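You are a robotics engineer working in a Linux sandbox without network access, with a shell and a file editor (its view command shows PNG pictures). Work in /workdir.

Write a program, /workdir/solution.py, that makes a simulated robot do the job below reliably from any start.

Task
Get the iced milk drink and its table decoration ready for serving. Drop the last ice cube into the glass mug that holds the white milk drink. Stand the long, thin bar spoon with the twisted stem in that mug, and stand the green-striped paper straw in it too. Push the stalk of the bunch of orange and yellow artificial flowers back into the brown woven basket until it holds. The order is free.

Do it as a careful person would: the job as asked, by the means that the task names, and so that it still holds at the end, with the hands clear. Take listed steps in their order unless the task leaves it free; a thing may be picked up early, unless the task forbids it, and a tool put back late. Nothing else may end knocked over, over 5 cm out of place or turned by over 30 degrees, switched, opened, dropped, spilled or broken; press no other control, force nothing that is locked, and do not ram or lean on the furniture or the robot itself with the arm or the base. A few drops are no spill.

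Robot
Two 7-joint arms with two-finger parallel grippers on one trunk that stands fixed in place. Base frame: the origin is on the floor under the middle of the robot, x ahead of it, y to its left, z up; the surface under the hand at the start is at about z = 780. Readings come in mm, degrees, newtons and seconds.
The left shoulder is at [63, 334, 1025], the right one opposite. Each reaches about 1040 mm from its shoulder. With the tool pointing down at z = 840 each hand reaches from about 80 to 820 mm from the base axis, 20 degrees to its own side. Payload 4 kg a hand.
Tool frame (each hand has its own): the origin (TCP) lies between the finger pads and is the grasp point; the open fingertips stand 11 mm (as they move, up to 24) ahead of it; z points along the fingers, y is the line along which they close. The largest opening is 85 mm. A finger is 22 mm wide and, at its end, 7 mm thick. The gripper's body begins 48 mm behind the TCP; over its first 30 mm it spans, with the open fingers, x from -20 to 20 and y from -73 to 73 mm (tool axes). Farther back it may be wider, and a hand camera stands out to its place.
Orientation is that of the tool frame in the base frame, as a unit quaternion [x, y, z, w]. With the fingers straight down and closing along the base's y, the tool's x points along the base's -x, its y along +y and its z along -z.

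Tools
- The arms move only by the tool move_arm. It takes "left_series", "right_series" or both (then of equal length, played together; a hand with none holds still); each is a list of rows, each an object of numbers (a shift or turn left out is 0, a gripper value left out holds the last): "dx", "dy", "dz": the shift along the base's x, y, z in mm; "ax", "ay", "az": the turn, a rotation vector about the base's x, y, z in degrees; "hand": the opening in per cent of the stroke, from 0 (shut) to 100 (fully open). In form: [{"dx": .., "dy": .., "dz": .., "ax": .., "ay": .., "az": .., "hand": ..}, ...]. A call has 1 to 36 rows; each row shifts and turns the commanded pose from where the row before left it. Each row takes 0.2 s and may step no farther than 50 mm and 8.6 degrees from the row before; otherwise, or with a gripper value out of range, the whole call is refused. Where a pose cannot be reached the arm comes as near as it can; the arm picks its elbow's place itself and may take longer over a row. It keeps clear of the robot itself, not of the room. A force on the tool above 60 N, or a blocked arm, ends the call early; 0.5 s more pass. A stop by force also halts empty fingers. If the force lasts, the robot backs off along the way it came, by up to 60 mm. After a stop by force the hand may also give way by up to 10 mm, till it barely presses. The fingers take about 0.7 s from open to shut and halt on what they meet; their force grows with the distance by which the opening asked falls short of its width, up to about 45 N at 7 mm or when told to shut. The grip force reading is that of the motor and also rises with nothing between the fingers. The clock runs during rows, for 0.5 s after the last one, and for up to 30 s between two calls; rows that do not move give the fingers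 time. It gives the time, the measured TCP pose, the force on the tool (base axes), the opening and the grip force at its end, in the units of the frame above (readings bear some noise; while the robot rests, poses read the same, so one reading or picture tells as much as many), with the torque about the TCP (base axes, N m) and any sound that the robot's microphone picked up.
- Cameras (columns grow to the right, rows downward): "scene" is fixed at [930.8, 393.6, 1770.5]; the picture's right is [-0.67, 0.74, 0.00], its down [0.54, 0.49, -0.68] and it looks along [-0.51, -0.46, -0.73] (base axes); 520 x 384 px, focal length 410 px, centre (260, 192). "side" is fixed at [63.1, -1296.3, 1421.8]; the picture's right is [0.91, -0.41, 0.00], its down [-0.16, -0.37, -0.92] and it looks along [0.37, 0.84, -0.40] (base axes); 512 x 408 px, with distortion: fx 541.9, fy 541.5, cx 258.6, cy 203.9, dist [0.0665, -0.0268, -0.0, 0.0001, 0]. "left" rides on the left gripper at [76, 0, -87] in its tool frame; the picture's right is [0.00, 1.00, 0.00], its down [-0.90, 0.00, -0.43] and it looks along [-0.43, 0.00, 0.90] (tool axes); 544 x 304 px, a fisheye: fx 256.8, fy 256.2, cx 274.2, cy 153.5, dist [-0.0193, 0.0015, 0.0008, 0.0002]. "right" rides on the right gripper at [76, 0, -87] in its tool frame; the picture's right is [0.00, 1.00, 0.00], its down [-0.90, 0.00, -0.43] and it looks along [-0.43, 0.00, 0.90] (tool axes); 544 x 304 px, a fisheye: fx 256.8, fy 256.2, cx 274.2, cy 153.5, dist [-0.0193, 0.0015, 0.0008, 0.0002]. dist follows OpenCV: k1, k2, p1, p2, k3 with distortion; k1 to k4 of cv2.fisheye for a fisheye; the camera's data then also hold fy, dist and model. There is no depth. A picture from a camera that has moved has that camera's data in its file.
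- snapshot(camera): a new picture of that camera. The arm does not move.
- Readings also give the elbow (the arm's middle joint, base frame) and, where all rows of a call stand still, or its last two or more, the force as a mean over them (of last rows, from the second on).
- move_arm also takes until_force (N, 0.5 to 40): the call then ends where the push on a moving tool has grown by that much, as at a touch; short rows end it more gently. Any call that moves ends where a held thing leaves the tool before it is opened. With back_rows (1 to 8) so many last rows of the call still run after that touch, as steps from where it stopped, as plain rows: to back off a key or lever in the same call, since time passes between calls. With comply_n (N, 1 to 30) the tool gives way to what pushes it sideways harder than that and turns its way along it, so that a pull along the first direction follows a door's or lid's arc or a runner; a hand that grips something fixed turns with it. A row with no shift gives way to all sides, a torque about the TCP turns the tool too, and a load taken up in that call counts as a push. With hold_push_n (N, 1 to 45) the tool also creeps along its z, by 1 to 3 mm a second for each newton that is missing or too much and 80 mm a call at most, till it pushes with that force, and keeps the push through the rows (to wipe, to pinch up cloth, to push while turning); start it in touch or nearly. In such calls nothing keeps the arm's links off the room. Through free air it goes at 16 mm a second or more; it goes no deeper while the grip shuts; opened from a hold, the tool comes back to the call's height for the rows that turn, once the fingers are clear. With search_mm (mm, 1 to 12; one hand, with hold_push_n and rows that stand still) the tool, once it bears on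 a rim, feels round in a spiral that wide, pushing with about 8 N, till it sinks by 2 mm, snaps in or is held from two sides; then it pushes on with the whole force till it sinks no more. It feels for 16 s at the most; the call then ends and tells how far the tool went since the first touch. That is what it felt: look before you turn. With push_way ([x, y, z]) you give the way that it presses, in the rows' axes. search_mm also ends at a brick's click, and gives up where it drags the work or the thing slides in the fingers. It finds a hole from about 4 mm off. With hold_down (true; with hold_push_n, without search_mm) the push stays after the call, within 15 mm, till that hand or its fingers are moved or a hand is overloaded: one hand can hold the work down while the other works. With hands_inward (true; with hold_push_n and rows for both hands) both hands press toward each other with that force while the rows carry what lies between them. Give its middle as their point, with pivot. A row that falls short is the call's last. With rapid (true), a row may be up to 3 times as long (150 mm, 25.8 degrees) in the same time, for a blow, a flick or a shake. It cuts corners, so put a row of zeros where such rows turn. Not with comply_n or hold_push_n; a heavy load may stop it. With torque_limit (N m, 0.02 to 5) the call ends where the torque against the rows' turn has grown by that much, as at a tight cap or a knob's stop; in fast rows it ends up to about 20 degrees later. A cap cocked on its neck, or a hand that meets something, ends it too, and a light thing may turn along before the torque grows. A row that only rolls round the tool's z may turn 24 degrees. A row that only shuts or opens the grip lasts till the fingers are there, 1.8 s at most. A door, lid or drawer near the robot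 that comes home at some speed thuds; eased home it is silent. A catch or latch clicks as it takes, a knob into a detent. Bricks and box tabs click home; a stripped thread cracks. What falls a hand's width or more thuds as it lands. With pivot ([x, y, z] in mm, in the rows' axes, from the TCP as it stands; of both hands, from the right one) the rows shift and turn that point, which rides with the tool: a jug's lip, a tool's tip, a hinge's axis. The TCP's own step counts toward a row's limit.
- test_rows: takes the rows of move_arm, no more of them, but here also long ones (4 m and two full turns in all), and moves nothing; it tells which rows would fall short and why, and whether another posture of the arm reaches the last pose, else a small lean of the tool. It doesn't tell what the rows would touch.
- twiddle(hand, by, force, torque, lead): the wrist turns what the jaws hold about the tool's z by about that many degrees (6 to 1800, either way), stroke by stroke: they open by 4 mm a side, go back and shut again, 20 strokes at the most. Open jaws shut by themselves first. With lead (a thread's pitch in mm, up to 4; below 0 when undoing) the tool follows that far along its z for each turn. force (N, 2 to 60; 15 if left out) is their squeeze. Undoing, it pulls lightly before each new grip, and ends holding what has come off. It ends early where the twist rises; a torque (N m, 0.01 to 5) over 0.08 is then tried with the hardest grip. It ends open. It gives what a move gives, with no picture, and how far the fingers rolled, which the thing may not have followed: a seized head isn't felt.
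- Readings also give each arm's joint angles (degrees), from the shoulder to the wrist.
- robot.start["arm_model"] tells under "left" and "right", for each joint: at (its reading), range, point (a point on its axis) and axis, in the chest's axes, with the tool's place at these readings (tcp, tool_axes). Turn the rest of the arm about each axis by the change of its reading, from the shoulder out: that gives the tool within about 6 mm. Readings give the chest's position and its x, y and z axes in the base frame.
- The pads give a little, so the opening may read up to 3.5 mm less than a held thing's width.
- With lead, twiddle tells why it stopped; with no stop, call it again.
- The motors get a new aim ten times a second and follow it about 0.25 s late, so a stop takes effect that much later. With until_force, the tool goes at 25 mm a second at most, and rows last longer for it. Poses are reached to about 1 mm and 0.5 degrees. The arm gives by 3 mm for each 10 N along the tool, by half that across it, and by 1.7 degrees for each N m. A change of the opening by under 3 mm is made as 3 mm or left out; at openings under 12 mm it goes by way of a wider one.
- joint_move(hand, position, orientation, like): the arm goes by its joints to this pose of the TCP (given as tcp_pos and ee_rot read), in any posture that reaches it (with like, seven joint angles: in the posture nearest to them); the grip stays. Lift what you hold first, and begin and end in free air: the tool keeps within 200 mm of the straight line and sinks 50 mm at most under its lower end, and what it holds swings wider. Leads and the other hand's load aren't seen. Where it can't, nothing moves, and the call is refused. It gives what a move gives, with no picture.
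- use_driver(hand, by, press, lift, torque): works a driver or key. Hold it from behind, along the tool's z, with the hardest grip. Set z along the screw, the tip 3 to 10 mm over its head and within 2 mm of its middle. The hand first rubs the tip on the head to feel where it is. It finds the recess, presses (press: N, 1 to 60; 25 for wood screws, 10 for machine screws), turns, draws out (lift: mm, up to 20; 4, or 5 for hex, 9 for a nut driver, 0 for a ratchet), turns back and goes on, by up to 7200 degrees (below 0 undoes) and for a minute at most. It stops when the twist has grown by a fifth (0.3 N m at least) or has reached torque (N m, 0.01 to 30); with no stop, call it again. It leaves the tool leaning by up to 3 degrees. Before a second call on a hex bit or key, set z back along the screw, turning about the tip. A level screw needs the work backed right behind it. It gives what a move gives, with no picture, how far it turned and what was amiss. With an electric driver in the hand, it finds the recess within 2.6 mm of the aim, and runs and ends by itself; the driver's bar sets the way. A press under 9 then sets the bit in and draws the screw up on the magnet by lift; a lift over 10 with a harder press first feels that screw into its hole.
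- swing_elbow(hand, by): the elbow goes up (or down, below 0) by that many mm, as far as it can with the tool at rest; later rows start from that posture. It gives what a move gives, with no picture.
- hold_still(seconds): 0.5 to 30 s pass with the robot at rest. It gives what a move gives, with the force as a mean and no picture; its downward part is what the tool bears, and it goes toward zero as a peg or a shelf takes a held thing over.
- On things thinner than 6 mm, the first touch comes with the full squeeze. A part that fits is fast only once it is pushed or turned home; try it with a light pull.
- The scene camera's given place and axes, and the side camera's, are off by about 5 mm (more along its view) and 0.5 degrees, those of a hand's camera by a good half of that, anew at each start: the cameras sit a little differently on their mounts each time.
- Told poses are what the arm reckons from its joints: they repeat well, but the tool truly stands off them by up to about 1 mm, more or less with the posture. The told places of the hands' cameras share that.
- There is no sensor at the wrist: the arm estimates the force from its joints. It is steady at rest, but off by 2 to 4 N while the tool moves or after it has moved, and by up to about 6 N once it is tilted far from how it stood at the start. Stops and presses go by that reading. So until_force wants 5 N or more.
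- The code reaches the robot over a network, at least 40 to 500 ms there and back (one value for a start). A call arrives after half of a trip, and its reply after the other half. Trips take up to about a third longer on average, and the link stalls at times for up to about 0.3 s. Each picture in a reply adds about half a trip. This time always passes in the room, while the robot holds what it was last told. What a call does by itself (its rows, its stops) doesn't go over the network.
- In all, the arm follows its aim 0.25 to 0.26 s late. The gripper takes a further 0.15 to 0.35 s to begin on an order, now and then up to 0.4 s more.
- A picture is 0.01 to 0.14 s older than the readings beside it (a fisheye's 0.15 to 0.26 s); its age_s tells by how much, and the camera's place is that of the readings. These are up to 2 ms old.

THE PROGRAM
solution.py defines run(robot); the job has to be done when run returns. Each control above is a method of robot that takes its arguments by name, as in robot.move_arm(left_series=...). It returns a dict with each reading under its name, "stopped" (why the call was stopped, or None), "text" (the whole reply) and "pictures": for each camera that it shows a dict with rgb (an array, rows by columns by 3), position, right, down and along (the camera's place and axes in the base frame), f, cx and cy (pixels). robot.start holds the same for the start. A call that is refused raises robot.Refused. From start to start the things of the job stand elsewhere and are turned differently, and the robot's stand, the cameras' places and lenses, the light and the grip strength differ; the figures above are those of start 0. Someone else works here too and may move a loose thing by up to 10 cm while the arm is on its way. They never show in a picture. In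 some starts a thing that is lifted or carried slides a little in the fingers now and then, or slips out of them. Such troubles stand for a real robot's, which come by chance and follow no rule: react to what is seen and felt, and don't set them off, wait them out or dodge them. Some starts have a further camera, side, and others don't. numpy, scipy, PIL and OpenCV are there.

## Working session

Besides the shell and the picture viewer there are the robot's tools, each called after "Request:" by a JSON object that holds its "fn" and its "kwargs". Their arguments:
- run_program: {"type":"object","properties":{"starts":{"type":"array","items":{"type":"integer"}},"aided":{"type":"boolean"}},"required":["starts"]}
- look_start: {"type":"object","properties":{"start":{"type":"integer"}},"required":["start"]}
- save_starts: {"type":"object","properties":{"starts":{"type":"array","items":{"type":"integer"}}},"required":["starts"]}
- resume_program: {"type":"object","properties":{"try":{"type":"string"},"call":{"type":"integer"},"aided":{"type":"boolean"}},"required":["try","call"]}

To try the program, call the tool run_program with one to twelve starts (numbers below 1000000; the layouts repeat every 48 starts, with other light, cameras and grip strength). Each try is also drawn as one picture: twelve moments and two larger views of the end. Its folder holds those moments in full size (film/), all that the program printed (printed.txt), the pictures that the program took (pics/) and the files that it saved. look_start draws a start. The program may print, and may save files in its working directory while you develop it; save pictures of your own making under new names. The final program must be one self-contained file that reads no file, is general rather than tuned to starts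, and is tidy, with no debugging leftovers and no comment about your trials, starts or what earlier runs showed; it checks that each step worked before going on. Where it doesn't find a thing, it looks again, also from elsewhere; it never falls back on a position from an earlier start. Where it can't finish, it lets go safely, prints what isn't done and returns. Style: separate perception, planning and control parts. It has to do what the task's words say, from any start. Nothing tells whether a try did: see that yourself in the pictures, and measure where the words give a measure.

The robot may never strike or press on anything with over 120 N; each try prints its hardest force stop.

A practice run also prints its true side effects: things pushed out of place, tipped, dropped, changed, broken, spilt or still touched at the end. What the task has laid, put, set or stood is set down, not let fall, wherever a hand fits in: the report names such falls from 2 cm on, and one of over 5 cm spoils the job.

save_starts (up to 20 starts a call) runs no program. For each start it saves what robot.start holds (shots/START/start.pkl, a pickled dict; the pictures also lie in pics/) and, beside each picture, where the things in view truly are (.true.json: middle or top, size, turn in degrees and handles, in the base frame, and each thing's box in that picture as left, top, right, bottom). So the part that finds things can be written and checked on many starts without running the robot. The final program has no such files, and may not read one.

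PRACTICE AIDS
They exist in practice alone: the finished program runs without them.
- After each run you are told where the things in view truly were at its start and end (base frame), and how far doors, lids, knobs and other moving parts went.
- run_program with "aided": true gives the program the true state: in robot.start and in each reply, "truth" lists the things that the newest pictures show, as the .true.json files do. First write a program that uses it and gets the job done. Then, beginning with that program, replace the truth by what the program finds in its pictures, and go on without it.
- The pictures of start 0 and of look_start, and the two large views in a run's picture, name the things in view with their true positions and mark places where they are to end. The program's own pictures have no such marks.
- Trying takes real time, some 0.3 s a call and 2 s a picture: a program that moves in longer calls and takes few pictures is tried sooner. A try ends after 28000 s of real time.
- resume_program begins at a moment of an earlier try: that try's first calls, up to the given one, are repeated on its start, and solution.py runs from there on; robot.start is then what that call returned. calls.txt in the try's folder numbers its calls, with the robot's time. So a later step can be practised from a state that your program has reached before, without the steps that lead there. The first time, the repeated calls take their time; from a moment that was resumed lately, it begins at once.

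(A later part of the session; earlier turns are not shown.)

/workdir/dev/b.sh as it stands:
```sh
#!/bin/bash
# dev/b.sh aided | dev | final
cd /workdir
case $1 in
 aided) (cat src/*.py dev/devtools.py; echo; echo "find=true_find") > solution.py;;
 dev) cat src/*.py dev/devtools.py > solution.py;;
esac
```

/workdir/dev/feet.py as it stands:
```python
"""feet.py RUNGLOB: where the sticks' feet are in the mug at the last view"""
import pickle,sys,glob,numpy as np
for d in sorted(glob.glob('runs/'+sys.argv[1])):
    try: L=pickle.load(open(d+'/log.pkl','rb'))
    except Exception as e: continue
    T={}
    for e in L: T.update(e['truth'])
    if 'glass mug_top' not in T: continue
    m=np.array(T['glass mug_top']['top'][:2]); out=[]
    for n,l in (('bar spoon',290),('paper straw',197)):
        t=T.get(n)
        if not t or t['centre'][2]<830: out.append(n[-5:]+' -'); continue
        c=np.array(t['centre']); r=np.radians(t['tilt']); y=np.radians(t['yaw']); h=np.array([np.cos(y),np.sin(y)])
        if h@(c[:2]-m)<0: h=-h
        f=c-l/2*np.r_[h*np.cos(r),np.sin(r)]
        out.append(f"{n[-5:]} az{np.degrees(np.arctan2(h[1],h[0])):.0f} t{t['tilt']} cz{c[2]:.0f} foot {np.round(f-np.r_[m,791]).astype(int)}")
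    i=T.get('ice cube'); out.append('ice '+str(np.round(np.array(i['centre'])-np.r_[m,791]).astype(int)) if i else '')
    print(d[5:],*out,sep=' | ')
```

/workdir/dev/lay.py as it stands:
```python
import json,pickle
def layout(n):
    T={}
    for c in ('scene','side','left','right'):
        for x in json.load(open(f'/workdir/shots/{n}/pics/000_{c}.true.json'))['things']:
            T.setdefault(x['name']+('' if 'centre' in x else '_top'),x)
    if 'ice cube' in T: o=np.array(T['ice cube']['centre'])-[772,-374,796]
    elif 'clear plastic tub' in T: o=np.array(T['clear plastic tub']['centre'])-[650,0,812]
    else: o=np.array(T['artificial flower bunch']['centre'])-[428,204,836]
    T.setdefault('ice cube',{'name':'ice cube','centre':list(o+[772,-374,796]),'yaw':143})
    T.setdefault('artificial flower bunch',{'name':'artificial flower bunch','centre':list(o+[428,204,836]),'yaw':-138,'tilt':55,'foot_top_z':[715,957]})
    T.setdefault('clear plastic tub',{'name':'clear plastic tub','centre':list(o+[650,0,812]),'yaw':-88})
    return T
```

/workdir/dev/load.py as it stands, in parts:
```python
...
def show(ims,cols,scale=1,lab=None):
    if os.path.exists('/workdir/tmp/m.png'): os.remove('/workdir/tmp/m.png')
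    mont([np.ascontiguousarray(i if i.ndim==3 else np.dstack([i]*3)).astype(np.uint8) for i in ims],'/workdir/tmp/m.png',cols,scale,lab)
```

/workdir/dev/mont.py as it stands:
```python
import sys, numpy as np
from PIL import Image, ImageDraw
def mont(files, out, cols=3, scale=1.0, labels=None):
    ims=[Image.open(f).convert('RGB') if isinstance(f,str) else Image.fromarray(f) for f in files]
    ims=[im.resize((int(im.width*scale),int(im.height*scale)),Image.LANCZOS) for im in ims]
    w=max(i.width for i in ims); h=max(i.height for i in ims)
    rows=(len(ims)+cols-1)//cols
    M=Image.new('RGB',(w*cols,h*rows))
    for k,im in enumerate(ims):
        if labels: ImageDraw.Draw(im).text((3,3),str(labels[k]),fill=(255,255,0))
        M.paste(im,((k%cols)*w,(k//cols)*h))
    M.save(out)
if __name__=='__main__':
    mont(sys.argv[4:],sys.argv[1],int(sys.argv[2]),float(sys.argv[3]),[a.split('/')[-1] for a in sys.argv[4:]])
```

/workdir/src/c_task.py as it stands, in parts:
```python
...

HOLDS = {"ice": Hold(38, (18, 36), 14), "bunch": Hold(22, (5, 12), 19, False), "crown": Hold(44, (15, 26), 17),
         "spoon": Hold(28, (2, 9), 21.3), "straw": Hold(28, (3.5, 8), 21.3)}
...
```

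```bash
cd /workdir; python dev/crown.py '051*' | cut -c1-200; cat dev/crown.py; cat dev/showlog.py; cat dev/load.py
```

```text
051_start100 29 w 35.6 crown [-2.3 -5.9 18.4] ball2 [-23. -30.  33.] az -112 pitch 44 x 858
051_start100 32 w 23.2 crown [-1.3 -3.5 21.2] ball2 [-21. -28.  36.] az -110 pitch 45 x 857
051_start102 29 w 23.6 crown [-1.6 -4.3 18.9] ball2 [-22. -29.  33.] az -113 pitch 44 x 856
051_start104 38 w 20.0 crown [-5.3 -0.  17.7] ball2 [-22.  18.  43.] az 125 pitch 85 x 647
051_start105 29 w 38.0 crown [-0.9 -4.2 21.4] ball2 [-30. -24.  23.] az -140 pitch 35 x 919
051_start105 32 w 0.0 crown [-1.3 -3.6 23.9] ball2 [-30. -24.  25.] az -139 pitch 34 x 916
051_start105 35 w 0.0 crown [-2.3 -0.1 33.4] ball2 [-31. -21.  35.] az -139 pitch 35 x 915
051_start105 53 w 37.6 crown [-1.6 -4.  21.3] ball2 [-32. -21.  21.] az -150 pitch 36 x 924
051_start105 56 w 36.3 crown [-2.5 -3.6 23.5] ball2 [-33. -21.  23.] az -149 pitch 36 x 921
051_start105 59 w 38.0 crown [-1.6 -4.4 19.8] ball2 [-32. -21.  20.] az -151 pitch 36 x 921
051_start106 29 w 34.4 crown [-1.5 -3.  17.6] ball2 [-16. -28.  38.] az -94 pitch 45 x 796
051_start106 32 w 34.0 crown [-0.7 -3.2 19. ] ball2 [-19. -28.  36.] az -95 pitch 34 x 794
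051_start106 35 w 37.6 crown [-2.1 -2.8 14.7] ball2 [-16. -28.  35.] az -92 pitch 45 x 796
051_start107 29 w 34.3 crown [ 0.8 -8.5 20.1] ball2 [-20. -32.  36.] az -103 pitch 32 x 838
051_start107 32 w 34.3 crown [ 0.7 -6.2 21.8] ball2 [-19. -30.  38.] az -100 pitch 33 x 835
051_start107 35 w 34.8 crown [ 1.4 -7.5 16.8] ball2 [-19. -31.  33.] az -102 pitch 32 x 837
051_start107 51 w 35.3 crown [ 0.6 -5.3 20.3] ball2 [-21. -30.  33.] az -109 pitch 34 x 832
051_start107 54 w 35.3 crown [ 0.6 -6.7 23.9] ball2 [-21. -31.  36.] az -110 pitch 34 x 831
051_start107 57 w 35.3 crown [ 0.5 -6.8 18.3] ball2 [-22. -31.  31.] az -111 pitch 33 x 833
051_start107 73 w 35.3 crown [-0.2 -5.6 22.7] ball2 [-22. -30.  35.] az -110 pitch 34 x 836
051_start107 76 w 35.3 crown [-0.1 -4.5 24. ] ball2 [-21. -29.  37.] az -108 pitch 35 x 834
051_start107 93 w 35.3 crown [ 0.  -4.4 20.7] ball2 [-21. -29.  33.] az -108 pitch 35 x 836
051_start107 96 w 35.3 crown [ 0.1 -4.  22.3] ball2 [-21. -29.  35.] az -108 pitch 35 x 835
051_start107 99 w 35.3 crown [-0.  -6.7 17. ] ball2 [-22. -31.  30.] az -109 pitch 35 x 838
051_start107 115 w 35.3 crown [-0.4 -5.1 20.4] ball2 [-22. -30.  33.] az -109 pitch 35 x 838
051_start107 118 w 35.3 crown [-1.  -5.3 23.3] ball2 [-23. -30.  36.] az -109 pitch 35 x 837
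051_start107 121 w 35.3 crown [-0.4 -6.4 19.3] ball2 [-23. -30.  32.] az -111 pitch 33 x 838
051_start107 137 w 35.3 crown [-0.1 -6.7 20.7] ball2 [-22. -31.  33.] az -110 pitch 34 x 839
051_start107 140 w 35.3 crown [-0.6 -6.4 23.2] ball2 [-22. -31.  36.] az -110 pitch 34 x 838
051_start107 143 w 35.3 crown [ 0.  -6.8 18.7] ball2 [-22. -31.  31.] az -110 pitch 34 x 840
051_start107 159 w 35.3 crown [-1.  -6.7 20.3] ball2 [-23. -31.  33.] az -110 pitch 35 x 842
051_start107 162 w 35.3 crown [-1.3 -5.1 22.8] ball2 [-23. -30.  35.] az -108 pitch 35 x 839
051_start107 165 w 35.3 crown [-1.8 -6.3 19.5] ball2 [-24. -31.  32.] az -111 pitch 34 x 841
051_start108 31 w 19.7 crown [-2.9 -0.  16.7] ball2 [-33.  11.  32.] az 141 pitch 70 x 682
051_start143 31 w 19.8 crown [ 3.1  1.1 18.3] ball2 [26. -7. 43.] az -32 pitch 89 x 516
exec(open('/workdir/dev/load.py').read())
import re
for d in sorted(glob.glob('/workdir/runs/'+sys.argv[1])):
    L=pickle.load(open(d+'/log.pkl','rb')); tr=open(d+'/trace.txt').read().split('\n')
    for k,e in enumerate(L):
        if e['hand']=='right' and e['tag'] in('at bunch','at crown'):
            i=next(i for i,l in enumerate(tr) if l.strip().startswith(f'view {k} '))
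            w=re.search(r' w ([\d.]+)',tr[i+1]).group(1)
            tool=Pose(*e['tool']); t=e['truth'].get(NAMES['bunch'])
            g=[f for x in L[:k] for f in x.get('found',[]) if f[0]=='bunch' and f[2]]
            if not t: continue
            guess=Pose(*g[-1][2]) if g else Pose(np.zeros(3),turn(UP,t['yaw']-102.5))
            b=flower_near(t,guess); loc=b.inverse()*tool
            print(d[14:],k,'w',w,'crown',np.round(tool.to_tool(b.to_room(CROWN)),1),'ball2',np.round(tool.to_tool(b.to_room([42,-14,115]))),'az',round(azimuth_of(loc.R[:,0]*np.sign(loc.R[2,0]+.3))),'pitch',round(-np.degrees(np.arcsin(loc.z[2]))),'x',round(tool.p[0]))
"""showlog.py RUN 'tag,tag|idx' cols scale [gamma]"""
import pickle,sys,glob
sys.path.insert(0,'dev')
from mont import mont
import numpy as np
ims=[];lab=[]
for run in sys.argv[1].split(','):
    d=sorted(glob.glob(f'runs/{run}'))[0]; L=pickle.load(open(d+'/log.pkl','rb'))
    g=float(sys.argv[5]) if len(sys.argv)>5 else 1
    for k,e in enumerate(L):
        if any((t.isdigit() and int(t)==k) or (not t.isdigit() and t in e['tag']) for t in sys.argv[2].split(',')):
            ims.append(((e['picture']['rgb']/255.)**g*255).astype(np.uint8)); lab.append(f"{d[5:]} {k} {e['hand']} {e['tag']}")
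mont(ims,'tmp/m.png',int(sys.argv[3]),float(sys.argv[4]),lab)
import glob,sys
sys.path.insert(0,'/workdir/dev')
for f in sorted(glob.glob('/workdir/src/*.py')): exec(compile(open(f).read(),f,'exec'))
exec(open('/workdir/dev/devtools.py').read())
np.set_printoptions(precision=3,suppress=True,linewidth=200)
def start(n): return pickle.load(open(f'/workdir/shots/{n}/start.pkl','rb'))

from mont import mont
RUNS=sorted(glob.glob('/workdir/runs/046_*')+glob.glob('/workdir/runs/047_*'))
def views_of(d,cal=True):
    out=[]; M={h:Mounting() for h in HANDS}
    for k,e in enumerate(pickle.load(open(d+'/log.pkl','rb'))):
        v=View(e['picture'],Pose(*e['tool']),e['opening'],M[e['hand']])
        v.tag,v.hand,v.truth,v.k,v.reading=e['tag'],e['hand'],e['truth'],k,e['reading']; out.append(v)
    if cal:
        f=d+'/cal.pkl'
        if not os.path.exists(f):
            for h in HANDS: calibrate([v for v in out if v.hand==h and v.tag=='survey'][:4])
            pickle.dump({h:(M[h].error,M[h].cast) for h in HANDS},open(f,'wb'))
        for h,(e,c) in pickle.load(open(f,'rb')).items(): M[h].error,M[h].cast=e,c
    return out
def show(ims,cols,scale=1,lab=None):
    if os.path.exists('/workdir/tmp/m.png'): os.remove('/workdir/tmp/m.png')
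    mont([np.ascontiguousarray(i if i.ndim==3 else np.dstack([i]*3)).astype(np.uint8) for i in ims],'/workdir/tmp/m.png',cols,scale,lab)
```

```bash
cd /workdir; python dev/showlog.py '051_start107,051_start106,051_start105,051_start100' '29' 2 1.6; python - <<'E'
exec(open('/workdir/dev/load.py').read())
ims=[];lab=[]
for r,ks in (('051_start107',(28,29)),('051_start106',(28,29)),('051_start105',(28,29)),('051_start100',(29,32))):
    L=pickle.load(open('runs/'+r+'/log.pkl','rb'))
    for k in ks: ims.append(L[k]['picture']['rgb']); lab.append(f"{r} {k} {L[k]['tag']}")
show(ims,2,1.5,lab)
E
```

```text
(no output)
```

View /workdir/tmp/m.png

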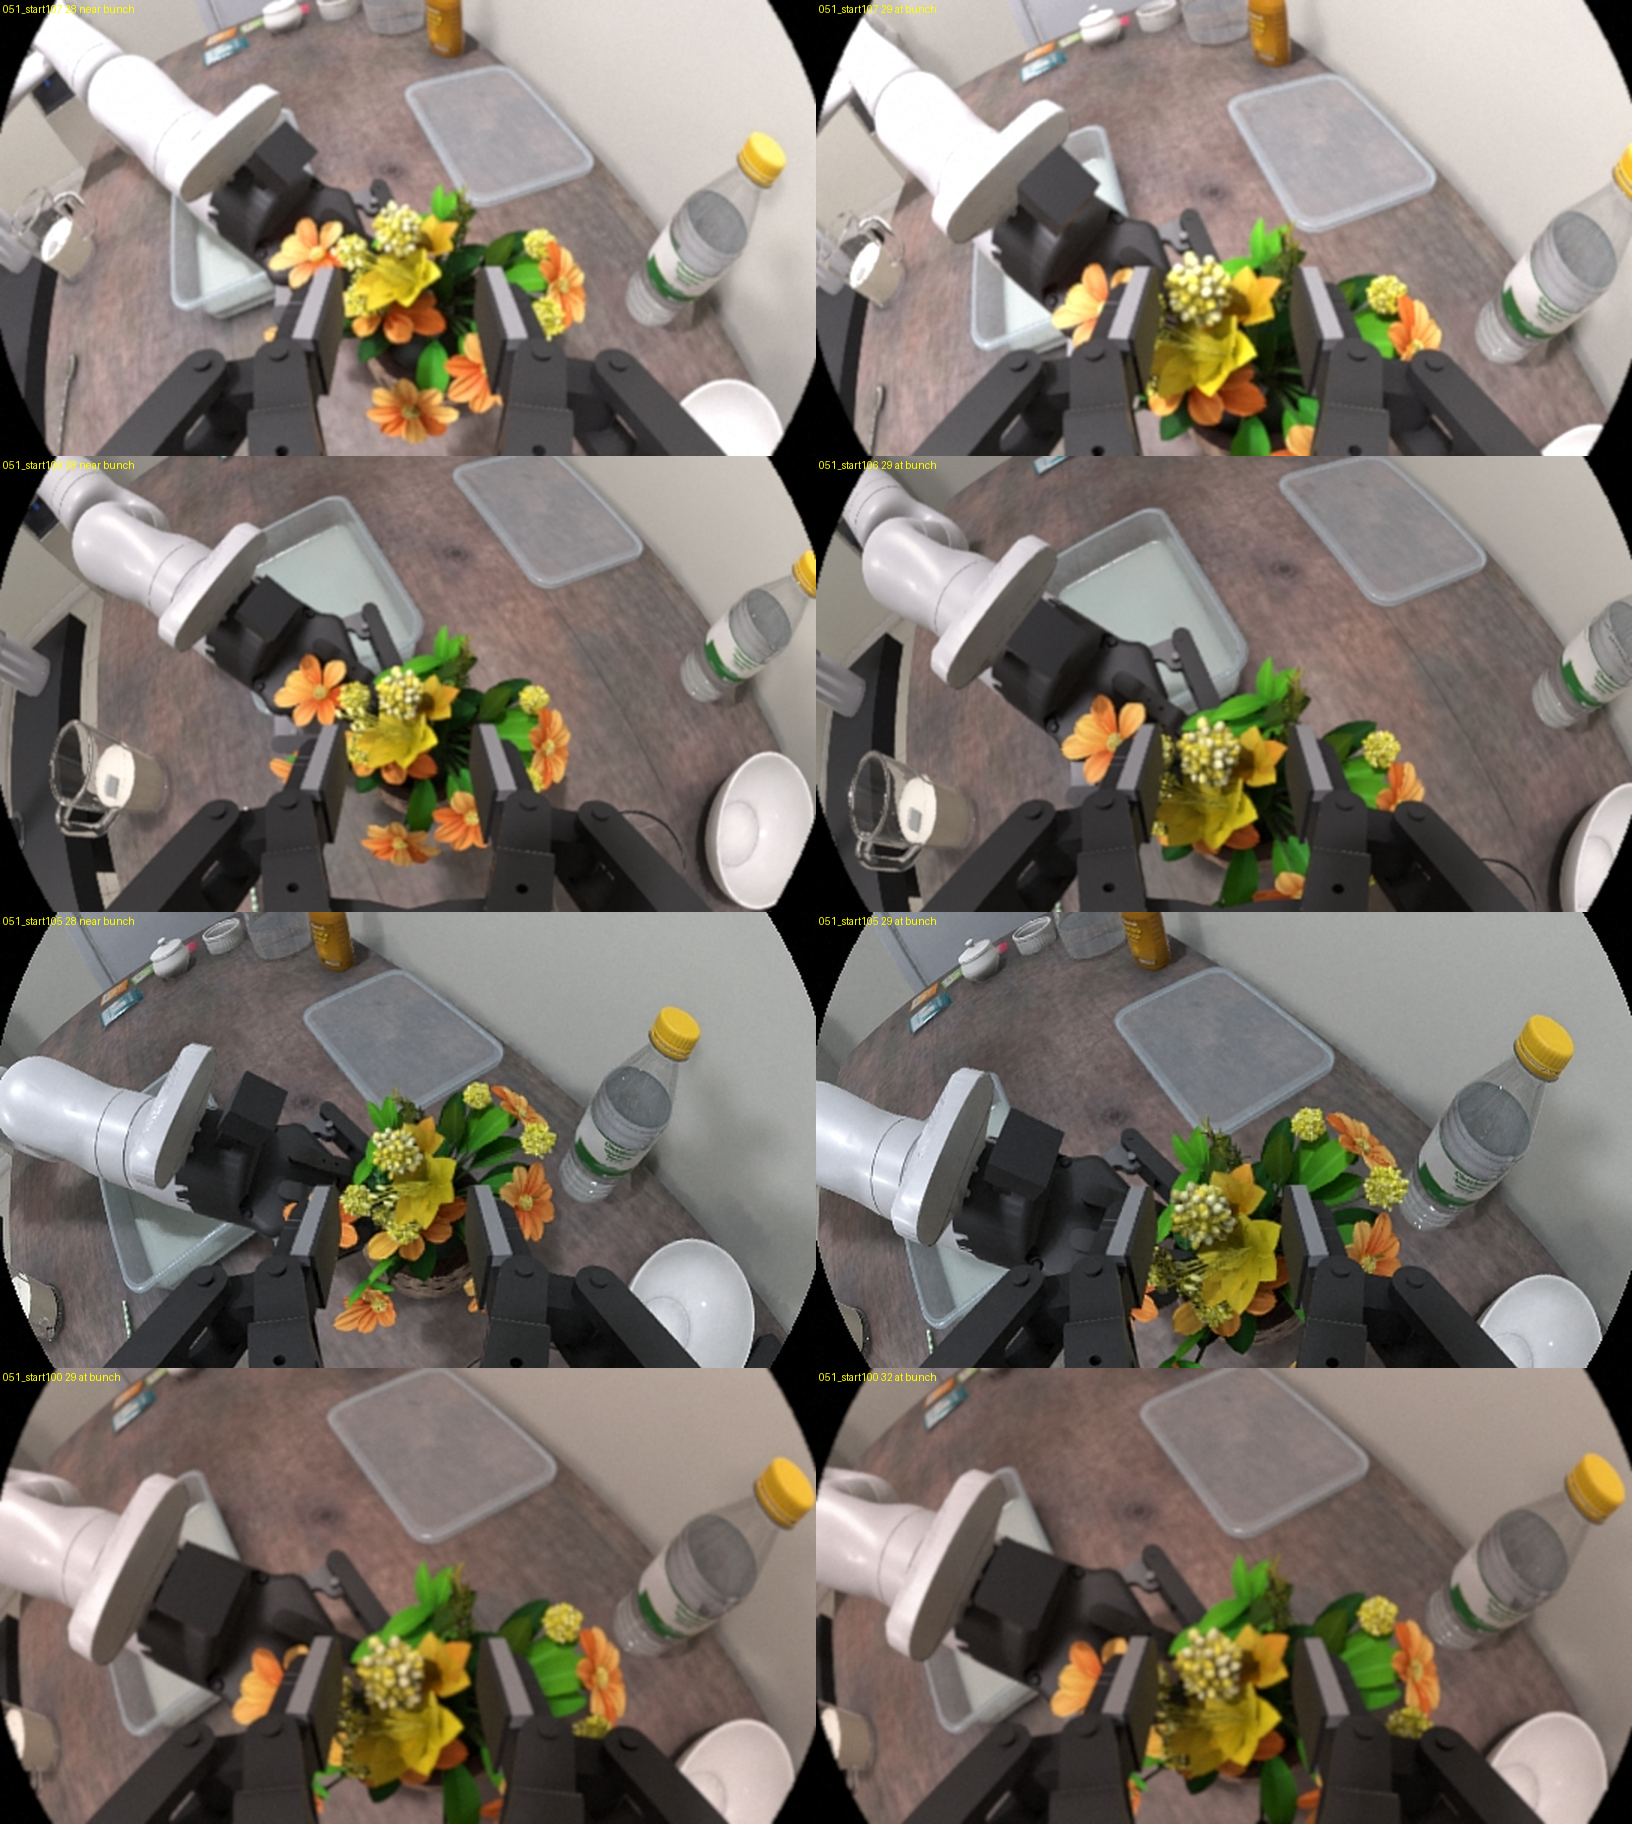

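```bash
cd /workdir; sed -i 's/"crown": Hold(44, (15, 26), 17)/"crown": Hold(46, (15, 41), 17)/' src/c_task.py; grep -n '"crown": Hold' src/c_task.py; dev/b.sh dev; grep -n "" runs/051_start107/calls.txt | sed -n 1,5p | cut -c1-200; grep -E "FOUND|TROUBLE|short|slid|pressed|followed|ranked" runs/051_start105/trace.txt | cut -c1-150 | head -40
```

```text
11:HOLDS = {"ice": Hold(38, (18, 36), 14), "bunch": Hold(22, (5, 12), 19, False), "crown": Hold(46, (15, 41), 17),
1:1 1.3 s move_arm
2:2 3.4 s joint_move
3:3 5.7 s joint_move
4:4 6.6 s move_arm
5:5 8.5 s joint_move
    ranked left 4 [(3, 11), (3, 11), (3, 12), (3, 14)]
    ranked right 4 [(1, 12), (1, 12), (1, 12), (1, 14)]
    ranked left 1 [(0, 29), (0, 29), (0, 29), (0, 29)]
    ranked left 1 [(0, 16), (0, 16), (0, 16), (0, 16)]
    ranked left 1 [(0, 16), (0, 16), (0, 16), (0, 16)]
    ranked left 1 [(0, 22), (0, 26), (0, 26), (0, 28)]
    ranked left 4 [(3, 15), (3, 15), (3, 15), (3, 15)]
    ranked right 1 [(0, 24), (0, 24), (0, 24), (0, 24)]
    ranked right 1 [(0, 16), (0, 16), (0, 16), (0, 16)]
    ranked right 1 [(0, 17), (0, 17), (0, 17), (0, 17)]
    ranked right 1 [(0, 31), (0, 31), (0, 33), (0, 38)]
    ranked right 4 [(1, 15), (1, 15), (1, 15), (1, 16)]
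    FOUND mug [449.  68. 912.] err [-1.4 -0.3] scores 0.63 0.31 0.27 0.26 0.25 0.24
    FOUND basket [ 938. -121.  842.] err [-0.6 -1.7] scores 0.35 0.25 0.16 0.06 0.05 0.05
    FOUND ice [ 870. -274.  796.] err [-1.9  0.8  0. ] scores 0.49 0.33 0.26 0.22 -0.33 -0.35
    FOUND bunch [541. 284. 847.] err [0.3 0.1 1.3] scores 0.89
    FOUND spoon [ 436. -294.  783.] err [-0.9 -0.8 -1. ] scores 0.55 0.43 0.25 0.23 0.20
    FOUND straw [590. -85. 783.] err [-0.4  0.4  0. ] scores 0.33 0.33 -0.03 -0.03 -0.03
    ranked right 32 []
    ranked right 32 []
    ranked right 32 []
    TROUBLE the right arm finds no way to where it is needed
    ranked right 32 []
    ranked right 32 []
    ranked right 32 []
    TROUBLE the right arm finds no way to where it is needed
    ranked right 32 []
    ranked right 32 []
    ranked right 32 []
    TROUBLE the right arm finds no way to where it is needed
    ranked right 32 []
    ranked right 32 []
    ranked right 32 []
    TROUBLE the right arm finds no way to where it is needed
    ranked right 32 []
    ranked right 32 []
    ranked right 32 []
    TROUBLE the right arm finds no way to where it is needed
    ranked right 32 []
    ranked right 32 []
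```

Request:
{"fn": "run_program", "kwargs": {"starts": [107,106], "aided": true}}

```text
start 107: the program ran to its end; ended at 591 s after 328 calls; force stops 0; side effects: none; picture: runs/052_start107/film.png
truly, at the start (base frame, mm): ice cube middle [822.0, -274.0, 796.0], turned 143.0 degrees; glass mug middle [389.0, 177.0, 846.0], turned 5.0 degrees; bar spoon middle [339.0, -130.0, 784.0], turned 73.0 degrees; glass mug top [365.0, 175.0, 791.0], turned 5.0 degrees; paper straw middle [525.0, -195.0, 783.0], turned 77.0 degrees; woven flower basket middle [842.0, -125.0, 826.0], turned -179.0 degrees; artificial flower bunch middle [478.0, 304.0, 836.0], turned -138.0 degrees
truly, at the end (base frame, mm): ice cube middle [346.0, 175.0, 835.0], turned -165.0 degrees; glass mug middle [389.0, 177.0, 846.0], turned 5.0 degrees; bar spoon middle [353.0, 214.0, 916.0], turned -72.0 degrees; glass mug top [365.0, 175.0, 791.0], turned 5.0 degrees; paper straw middle [367.0, 195.0, 879.0], turned -64.0 degrees; woven flower basket middle [834.0, -115.0, 826.0], turned -175.0 degrees
truly, parts that move: golden syrup bottle flip lid turns from 0 (shut) to 150 (open) degrees: -0 at the start, -0 to -0 on the way, -0 at the end; dial turns from 0 (shut) to 355 (open) degrees: 0 at the start, 0 to 0 on the way, 0 at the end; kitchen scale tare button slides from 0 (shut) to 2 (open) mm: -0 at the start, -0 to -0 on the way, -0 at the end
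The drink and its decoration are ready.

start 106: the program ran to its end; ended at 485 s after 275 calls; force stops 0; side effects: none; picture: runs/052_start106/film.png
truly, at the start (base frame, mm): ice cube middle [872.0, -325.0, 796.0], turned 143.0 degrees; glass mug middle [437.0, -73.0, 846.0], turned -142.0 degrees; bar spoon middle [426.0, -318.0, 784.0], turned -69.0 degrees; glass mug top [456.0, -58.0, 791.0], turned -142.0 degrees; paper straw middle [571.0, -227.0, 783.0], turned -106.0 degrees; woven flower basket middle [798.0, -163.0, 826.0], turned -14.0 degrees; artificial flower bunch middle [528.0, 254.0, 836.0], turned -138.0 degrees
truly, at the end (base frame, mm): ice cube middle [443.0, -44.0, 835.0], turned 130.0 degrees; glass mug middle [437.0, -73.0, 846.0], turned -142.0 degrees; bar spoon middle [461.0, -18.0, 917.0], turned -99.0 degrees; glass mug top [456.0, -58.0, 791.0], turned -142.0 degrees; paper straw middle [469.0, -40.0, 879.0], turned 91.0 degrees; woven flower basket middle [792.0, -158.0, 826.0], turned -12.0 degrees
truly, parts that move: golden syrup bottle flip lid turns from 0 (shut) to 150 (open) degrees: -0 at the start, -0 to -0 on the way, -0 at the end; dial turns from 0 (shut) to 355 (open) degrees: 0 at the start, 0 to 0 on the way, 0 at the end; kitchen scale tare button slides from 0 (shut) to 2 (open) mm: -0 at the start, -0 to -0 on the way, -0 at the end
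The drink and its decoration are ready.
```

```bash
cd /workdir; python dev/crown.py '052*' | cut -c1-200; for s in 107 106; do echo == $s; grep -E "FOUND bunch|TROUBLE|short|slid|pressed|followed|snap" runs/052_start$s/trace.txt | cut -c1-170; done; python dev/feet.py '052*'; cat dev/mock.py | head -80
```

```text
052_start106 29 w 34.4 crown [-2.  -2.5 19. ] ball2 [-17. -27.  39.] az -95 pitch 45 x 793
052_start107 29 w 34.3 crown [-0.1 -7.  19.9] ball2 [-20. -31.  35.] az -101 pitch 33 x 836
052_start107 36 w 19.7 crown [-9.5 -6.9 18.7] ball2 [-44. -10.  26.] az 174 pitch 58 x 818
== 107
    FOUND bunch [493. 284. 846.] err [2.4 0.3 0. ] scores 0.84
    FOUND bunch [492. 285. 845.] err [ 1.   0.3 -0.9] scores 0.85
    FOUND bunch [493. 281. 846.] err [ 1.2 -3.7  0.6] scores 0.82
    followed 0.9666666666666667
    followed 0.9533333333333334
    followed 0.9533333333333334
    short 0.3 [-0.4, 0.7, 1.8]
    FOUND bunch [ 842. -145.  934.] err [ 0.8  0.9 -1.6] scores 0.83
    FOUND bunch [ 842. -144.  932.] err [ 1.2  2.7 -3.1] scores 0.80
    slid to 19.6
    pressed to 16.0 False 28.1
    FOUND bunch [ 832. -134.  905.] err [ 0.2 -0.9  2.4] scores 0.80
    FOUND bunch [ 831. -133.  904.] err [-1.3  0.2  2. ] scores 0.83
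    FOUND bunch [ 832. -134.  904.] err [-1.7 -0.2  2.1] scores 0.81
    slid to 7.1
[345.1] rows right 4 p [806.7, -98.7, 957.9] q [42, 54, 37, 57, -6, 43, -34] F [-2.6, -3.5, 27.2] w 19.7 45.9 heard: snap stops so far: 1
    pressed to 2.1 True 27.2
    FOUND bunch [ 828. -128.  904.] err [-0.1 -0.1  2.8] scores 0.80
== 106
    FOUND bunch [540. 233. 846.] err [-1.1 -1.3  0.6] scores 0.89
    FOUND bunch [540. 234. 848.] err [-1.  -0.6  2. ] scores 0.89
    FOUND bunch [539. 230. 846.] err [-2.2 -4.1  0.7] scores 0.85
    followed 0.92
    followed 0.9066666666666666
    followed 0.8866666666666667
    short -0.1 [-0.4, -0.1, 0.0]
    FOUND bunch [ 796. -181.  935.] err [-1.9  2.1  0.8] scores 0.88
    FOUND bunch [ 796. -181.  935.] err [-2.1  2.8  0.3] scores 0.86
    slid to 18.1
[266.6] rows right 4 p [773.6, -153.2, 954.1] q [18, 58, 49, 60, -86, 82, 105] F [0.0, -3.3, 24.0] w 34.0 40.7 heard: snap
    pressed to -1.1 True 24.0
    FOUND bunch [ 783. -167.  904.] err [-2.3  3.6  2.3] scores 0.83
052_start106 | spoon az81 t61 cz917 foot [ -6 -29  -1] | straw az91 t62 cz879 foot [ 14 -28   1] | ice [-13  14  44]
052_start107 | spoon az108 t61 cz916 foot [ 10 -28  -2] | straw az116 t62 cz879 foot [ 22 -22   1] | ice [-19   0  44]
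"""ideal kinematic stand-in, to catch planner failures before a real try:  python dev/mock.py START.."""
import sys,pickle,json,runpy,os,copy,time
import numpy as np
from scipy.spatial.transform import Rotation
exec(open('/workdir/dev/lay.py').read())
os.chdir('/workdir/tmp')
G={}; exec(compile(open('/workdir/solution.py').read(),'solution.py','exec'),G)
S=type('S',(),{})()
Pose=G['Pose']
def finder(name):
    def f(views,around,expected):
        if expected: return expected
        p=G['true_pose'](name,S.T)
        if name=='mug': p=Pose(p.p,G['turn'](G['UP'],S.T['glass mug']['yaw']))
        if name=='ice':
            out=-np.array([28,-21,0.]); p=Pose(p.p,max([p.R@G['turn'](G['UP'],a) for a in range(0,360,90)],key=lambda R:R[:,0]@out))
        return p
    return f
for n in G['FINDERS']: G['FINDERS'][n]=finder(n)
def view(s,hand,tag=''):
    S.tag=tag; v=type('V',(),{})(); v.tool=s.pose(hand); v.eye=Pose(v.tool.to_room(G['CAMERA_AT'])); return v
G['Robot'].view=view
def standing(name,views,mug,e):
    az=G['azimuth_of'](e.z); z=G['heading'](az,61); return Pose(G['at_height'](mug.p-G['heading'](az)*28,791),G['frame'](z,G['UP']))
COST=[]
def trace(*a):
    if a[0]=='ranked' and a[3]: S.last=a[3][0]
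G.update(calibrate=lambda v:0,judged=lambda *a:0,save_log=lambda:0,floating_ice=lambda *a:True,held_stick=lambda n,v,e,h:e,standing_stick=standing,
         sits_as_before=lambda *a:True,hole_in_slit=lambda v,e:e,trace=trace)
G['print']=lambda *a,**k:None if 'ready' in a[0] else print('\n   ',*a,'after',S.tag,end=' ')
ot=G['Worker'].travel
def travel(s,hand,options,target=None,**k):
    r=ot(s,hand,options,target,**k)
    if target: print(f"{target[:3]}{S.last[1]}"+(f"@{G['azimuth_of'](r[0].z):.0f}" if target=='mug' and len(r)>2 else ''),end=' ')
    return r
G['Worker'].travel=travel
class Mock:
    class Refused(Exception): pass
    def __init__(s,n):
        s.start=pickle.load(open(f'/workdir/shots/{n}/start.pkl','rb')); T=layout(n)
        T.setdefault('glass mug_top',{'name':'glass mug','top':T['glass mug']['centre']}); S.T=T
        s.start['text']='heard: snap'; s.start['stopped']=None
        s.pl=G['Planner'](s.start); s.r=dict(s.start); s.calls=0
    def clear(s,h,q):
        job=S.job; C,r,nl=s.pl.balls(h,q,s.r[h+'_width']); T=S.T
        def cyl(c,rad,top): return (np.hypot(np.maximum(np.linalg.norm(C[...,:2]-c[:2],axis=-1)-rad,0),np.maximum(C[...,2]-top,0))-r).min()
        m=np.array(T['glass mug_top']['top']); out={}
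        if S.tag not in('hover mug','release ice'): out['mug']=cyl(m,44,912)
        out['handle']=min(cyl(m+G['heading'](T['glass mug']['yaw'])*d,7,897) for d in (50,62,74,85))
        if not S.tag.split()[-1] in('hole','15','entered','handover','crown'): out['basket']=cyl(np.array(T['woven flower basket']['centre']),52,873)
        t=T['clear plastic tub']; L=(C-np.array(t['centre']))@G['turn'](G['UP'],t['yaw']); out['tub']=(np.linalg.norm(np.maximum(np.abs(L)-[125,89,32],0),axis=-1)-r).min()
        for n,p in job.places.items():
            if n in('spoon','straw','bunch') and n not in S.tag and not(n=='bunch' and S.tag.split()[-1] in('handover','crown','backed')):
                b=G['carried'](G['BLOOMS'] if n=='bunch' else G['rod_balls']([0,0,0],[0,0,G['STICK_LENGTH'][n]],3),p)
                out[n]=(np.linalg.norm(C[:,:,None]-b[:,:3],axis=-1)-r[:,None]-b[:,3]).min()
        for n,v in out.items():
            if v<(4 if n=='tub' else 8): k=f'{h[0]}-{n}({S.tag})'; S.close[k]=min(S.close.get(k,99),round(v))
    def put(s,h,q):
        s.calls+=1
        P=s.pl.arms[h].pose(q); s.r=dict(s.r); s.r[h+'_joint angles']=list(q); s.r[h+'_tcp_pos']=list(P.p); s.r[h+'_ee_rot']=list(Rotation.from_matrix(P.R).as_quat()); return s.r
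    def move_arm(s,left_series=None,right_series=None,**k):
        for h,rows in (('left',left_series),('right',right_series)):
            if not rows: continue
            q=np.array([s.r[h+'_joint angles']]); P=s.pl.arms[h].pose(q[0]); p,R=P.p,P.R; short=0
            for r in rows:
                p=p+[r.get(k,0) for k in ('dx','dy','dz')]; R=Rotation.from_rotvec([r.get(k,0) for k in ('ax','ay','az')],degrees=True).as_matrix()@R
                q,ok=s.pl.arms[h].solve(p[None],R[None],q,5,0); short+=not ok[0]; s.clear(h,q)
                if 'hand' in r:
                    s.r[h+'_width']={'ice':25,'bunch':8.5 if h=='left' else 20,'spoon':4}[S.tag.split()[-1]] if r['hand']==0 else max(5.4,r['hand']*.85); s.r[h+'_grip_force']=5
            if short: print('[short',h,short,'after',S.tag+']',end=' ')
            s.put(h,q[0])
        return s.r
    def joint_move(s,hand,position,orientation,like): s.clear(hand,np.linspace(s.r[hand+'_joint angles'],like,8)); return s.put(hand,np.array(like))
    def hold_still(s,seconds): return s.r
for n in sys.argv[1:]:
    m=Mock(int(n)); print('s'+n,end=' '); G['Job'].ATTEMPTS=1; S.close={}; S.tag='start'; S.job=G['Job'](m); S.job.run(); print(S.close or '',flush=True)
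```

View /workdir/runs/052_start107/film.png

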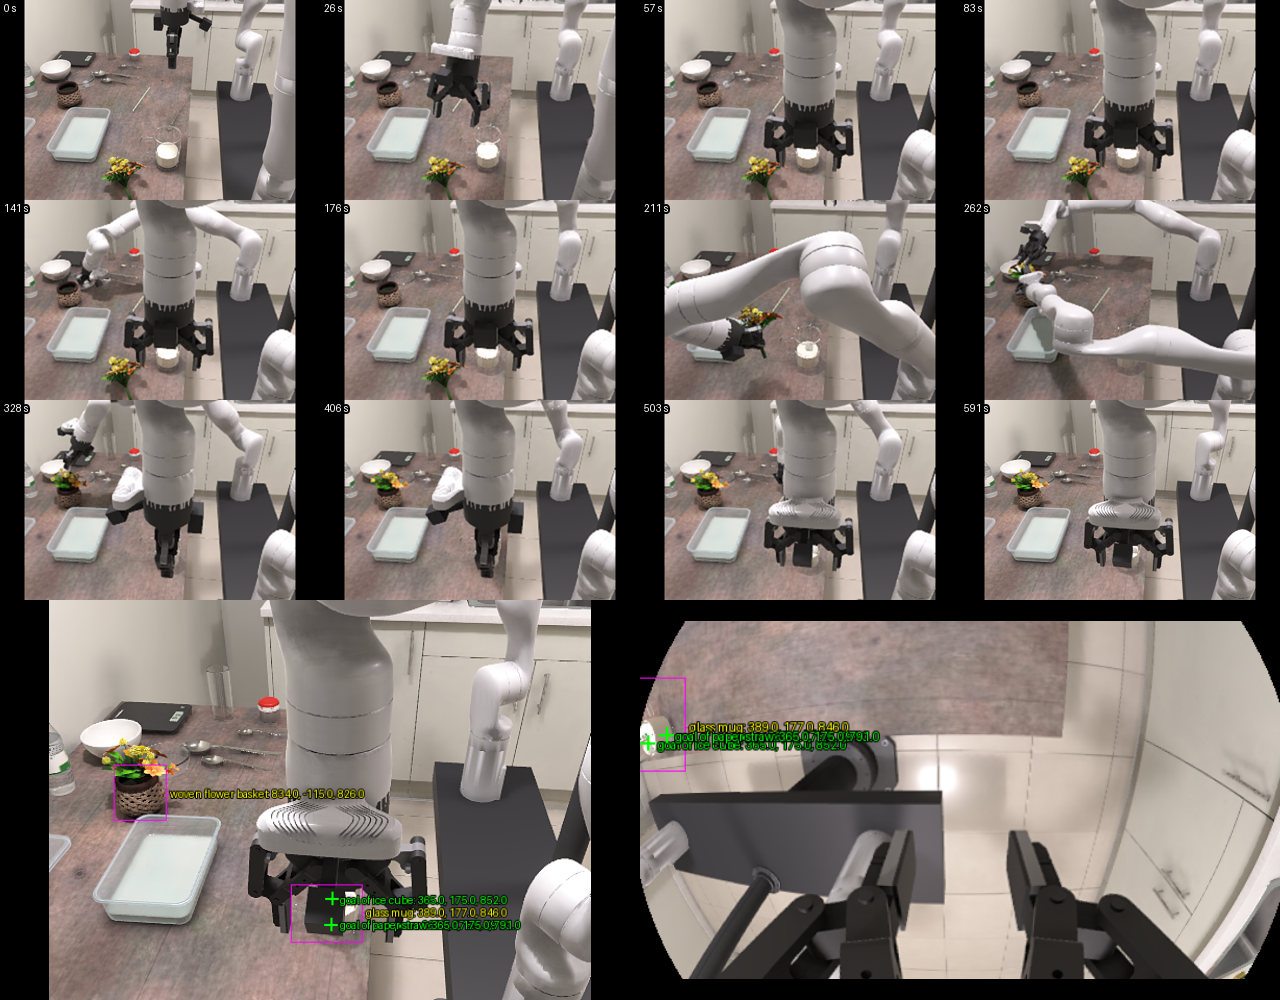

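```bash
cd /workdir; n=$(grep -n "shut crown" runs/052_start107/trace.txt | head -1 | cut -d: -f1); sed -n "$((n-4)),$((n+18))p" runs/052_start107/trace.txt | sed -E 's/ q \[[^]]*\]//' | cut -c1-170;  n=$(grep -n "shut crown" runs/052_start106/trace.txt | head -1 | cut -d: -f1); sed -n "$((n-2)),$((n+14))p" runs/052_start106/trace.txt | sed -E 's/ q \[[^]]*\]//' | cut -c1-170
```

```text
[254.2] rows right 1 p [822.6, -186.0, 1010.5] F [-2.0, -1.0, 1.2] w 45.6 0.0
[257.1] rows right 11 {'until_force': 12} p [835.8, -144.0, 986.3] F [-4.4, -1.9, 1.8] w 45.6 0.0
    view 29 right at bunch
[260.6] rows right 1 p [836.0, -145.4, 986.9] F [-0.1, -3.3, 1.5] w 34.3 46.0
    view 30 right shut crown
[263.3] rows left 1 p [833.8, -115.8, 882.3] F [-0.1, 1.3, 2.0] w 22.1 0.1
[265.8] rows left 9 p [754.9, -20.1, 934.4] F [-1.0, 0.7, 1.8] w 22.1 0.0
    view 31 left backed
[269.8] rows right 9 p [819.8, -110.6, 988.6] F [-1.8, -0.2, 0.6] w 34.3 45.3
[271.7] rows right 9 {'until_force': 8} p [819.9, -110.0, 973.3] F [-3.5, -1.5, 3.0] w 34.3 45.0 stopped in row 6 (right hand): the force on the tool changed by as much a
    slid to 19.6
[273.2] rows right 4 p [820.0, -109.8, 973.3] F [-2.6, -1.3, 9.8] w 34.3 44.4
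[274.7] rows right 4 p [821.5, -110.1, 972.6] F [-2.9, -2.5, 19.3] w 34.3 44.8
[276.2] rows right 4 p [822.2, -109.3, 971.9] F [-3.1, -2.8, 25.5] w 34.3 44.3
[278.2] rows right 4 p [824.7, -109.0, 971.3] F [-2.3, -1.8, 4.1] w 34.3 43.7 stops so far: 1 stopped in row 4 (right hand): the arm was blocked; the commanded pose is no
[279.7] rows right 4 p [824.4, -108.8, 970.9] F [-3.0, -1.0, 12.7] w 34.3 43.9 stops so far: 1
[281.2] rows right 4 p [825.0, -107.9, 970.5] F [-4.9, -1.6, 21.0] w 34.1 43.3 stops so far: 1
[282.7] rows right 4 p [825.8, -107.0, 969.7] F [-6.9, -1.7, 28.1] w 34.1 42.5 stops so far: 1
    pressed to 16.0 False 28.1
[283.9] rows right 3 p [825.3, -107.2, 969.3] F [-1.0, -1.9, 1.8] w 34.1 43.0 stops so far: 1
[285.3] rows right 1 p [825.2, -107.1, 969.0] F [-1.2, -2.5, -0.1] w 36.5 0.1 stops so far: 1
[287.2] rows right 6 p [803.5, -152.2, 1003.2] F [-2.4, -2.0, 1.3] w 36.5 0.1 stops so far: 1
[289.5] rows right 8 p [803.9, -152.1, 1083.8] F [-3.5, -1.7, 0.6] w 36.5 0.1 stops so far: 1
    view 29 right at bunch
[250.9] rows right 1 p [794.0, -177.2, 991.1] F [1.6, -3.1, 2.6] w 34.4 41.5
    view 30 right shut crown
[253.3] rows left 1 p [787.7, -152.8, 882.4] F [-1.5, 0.1, -0.1] w 21.6 0.1
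[255.7] rows left 9 p [715.6, -52.3, 933.5] F [-1.4, 0.5, -0.3] w 21.6 0.0
    view 31 left backed
[259.1] rows right 8 p [772.0, -151.3, 990.3] F [2.1, -0.3, -0.4] w 34.4 41.6
[261.1] rows right 10 {'until_force': 8} p [772.3, -151.1, 973.3] F [-0.4, -0.3, 2.2] w 34.0 40.8 stopped in row 7 (right hand): the force on the tool changed by as much 
    slid to 18.1
[262.4] rows right 4 p [772.6, -151.5, 972.8] F [-0.9, -0.6, 12.3] w 34.0 40.6
[263.9] rows right 4 p [773.6, -152.1, 971.8] F [-0.1, -1.7, 20.5] w 34.0 40.5
[265.2] rows right 4 p [774.3, -153.0, 969.6] F [-1.3, -3.2, 27.7] w 34.0 39.6
[266.6] rows right 4 p [773.6, -153.2, 954.1] F [0.0, -3.3, 24.0] w 34.0 40.7 heard: snap
    pressed to -1.1 True 24.0
[267.8] rows right 3 p [772.8, -153.8, 954.2] F [0.5, -0.2, 1.3] w 34.0 40.0
[269.1] rows right 1 p [772.6, -153.8, 955.1] F [0.7, -0.1, 1.3] w 36.4 0.5
[271.1] rows right 7 p [755.9, -192.4, 998.2] F [0.5, -0.2, 1.6] w 36.4 0.1
```

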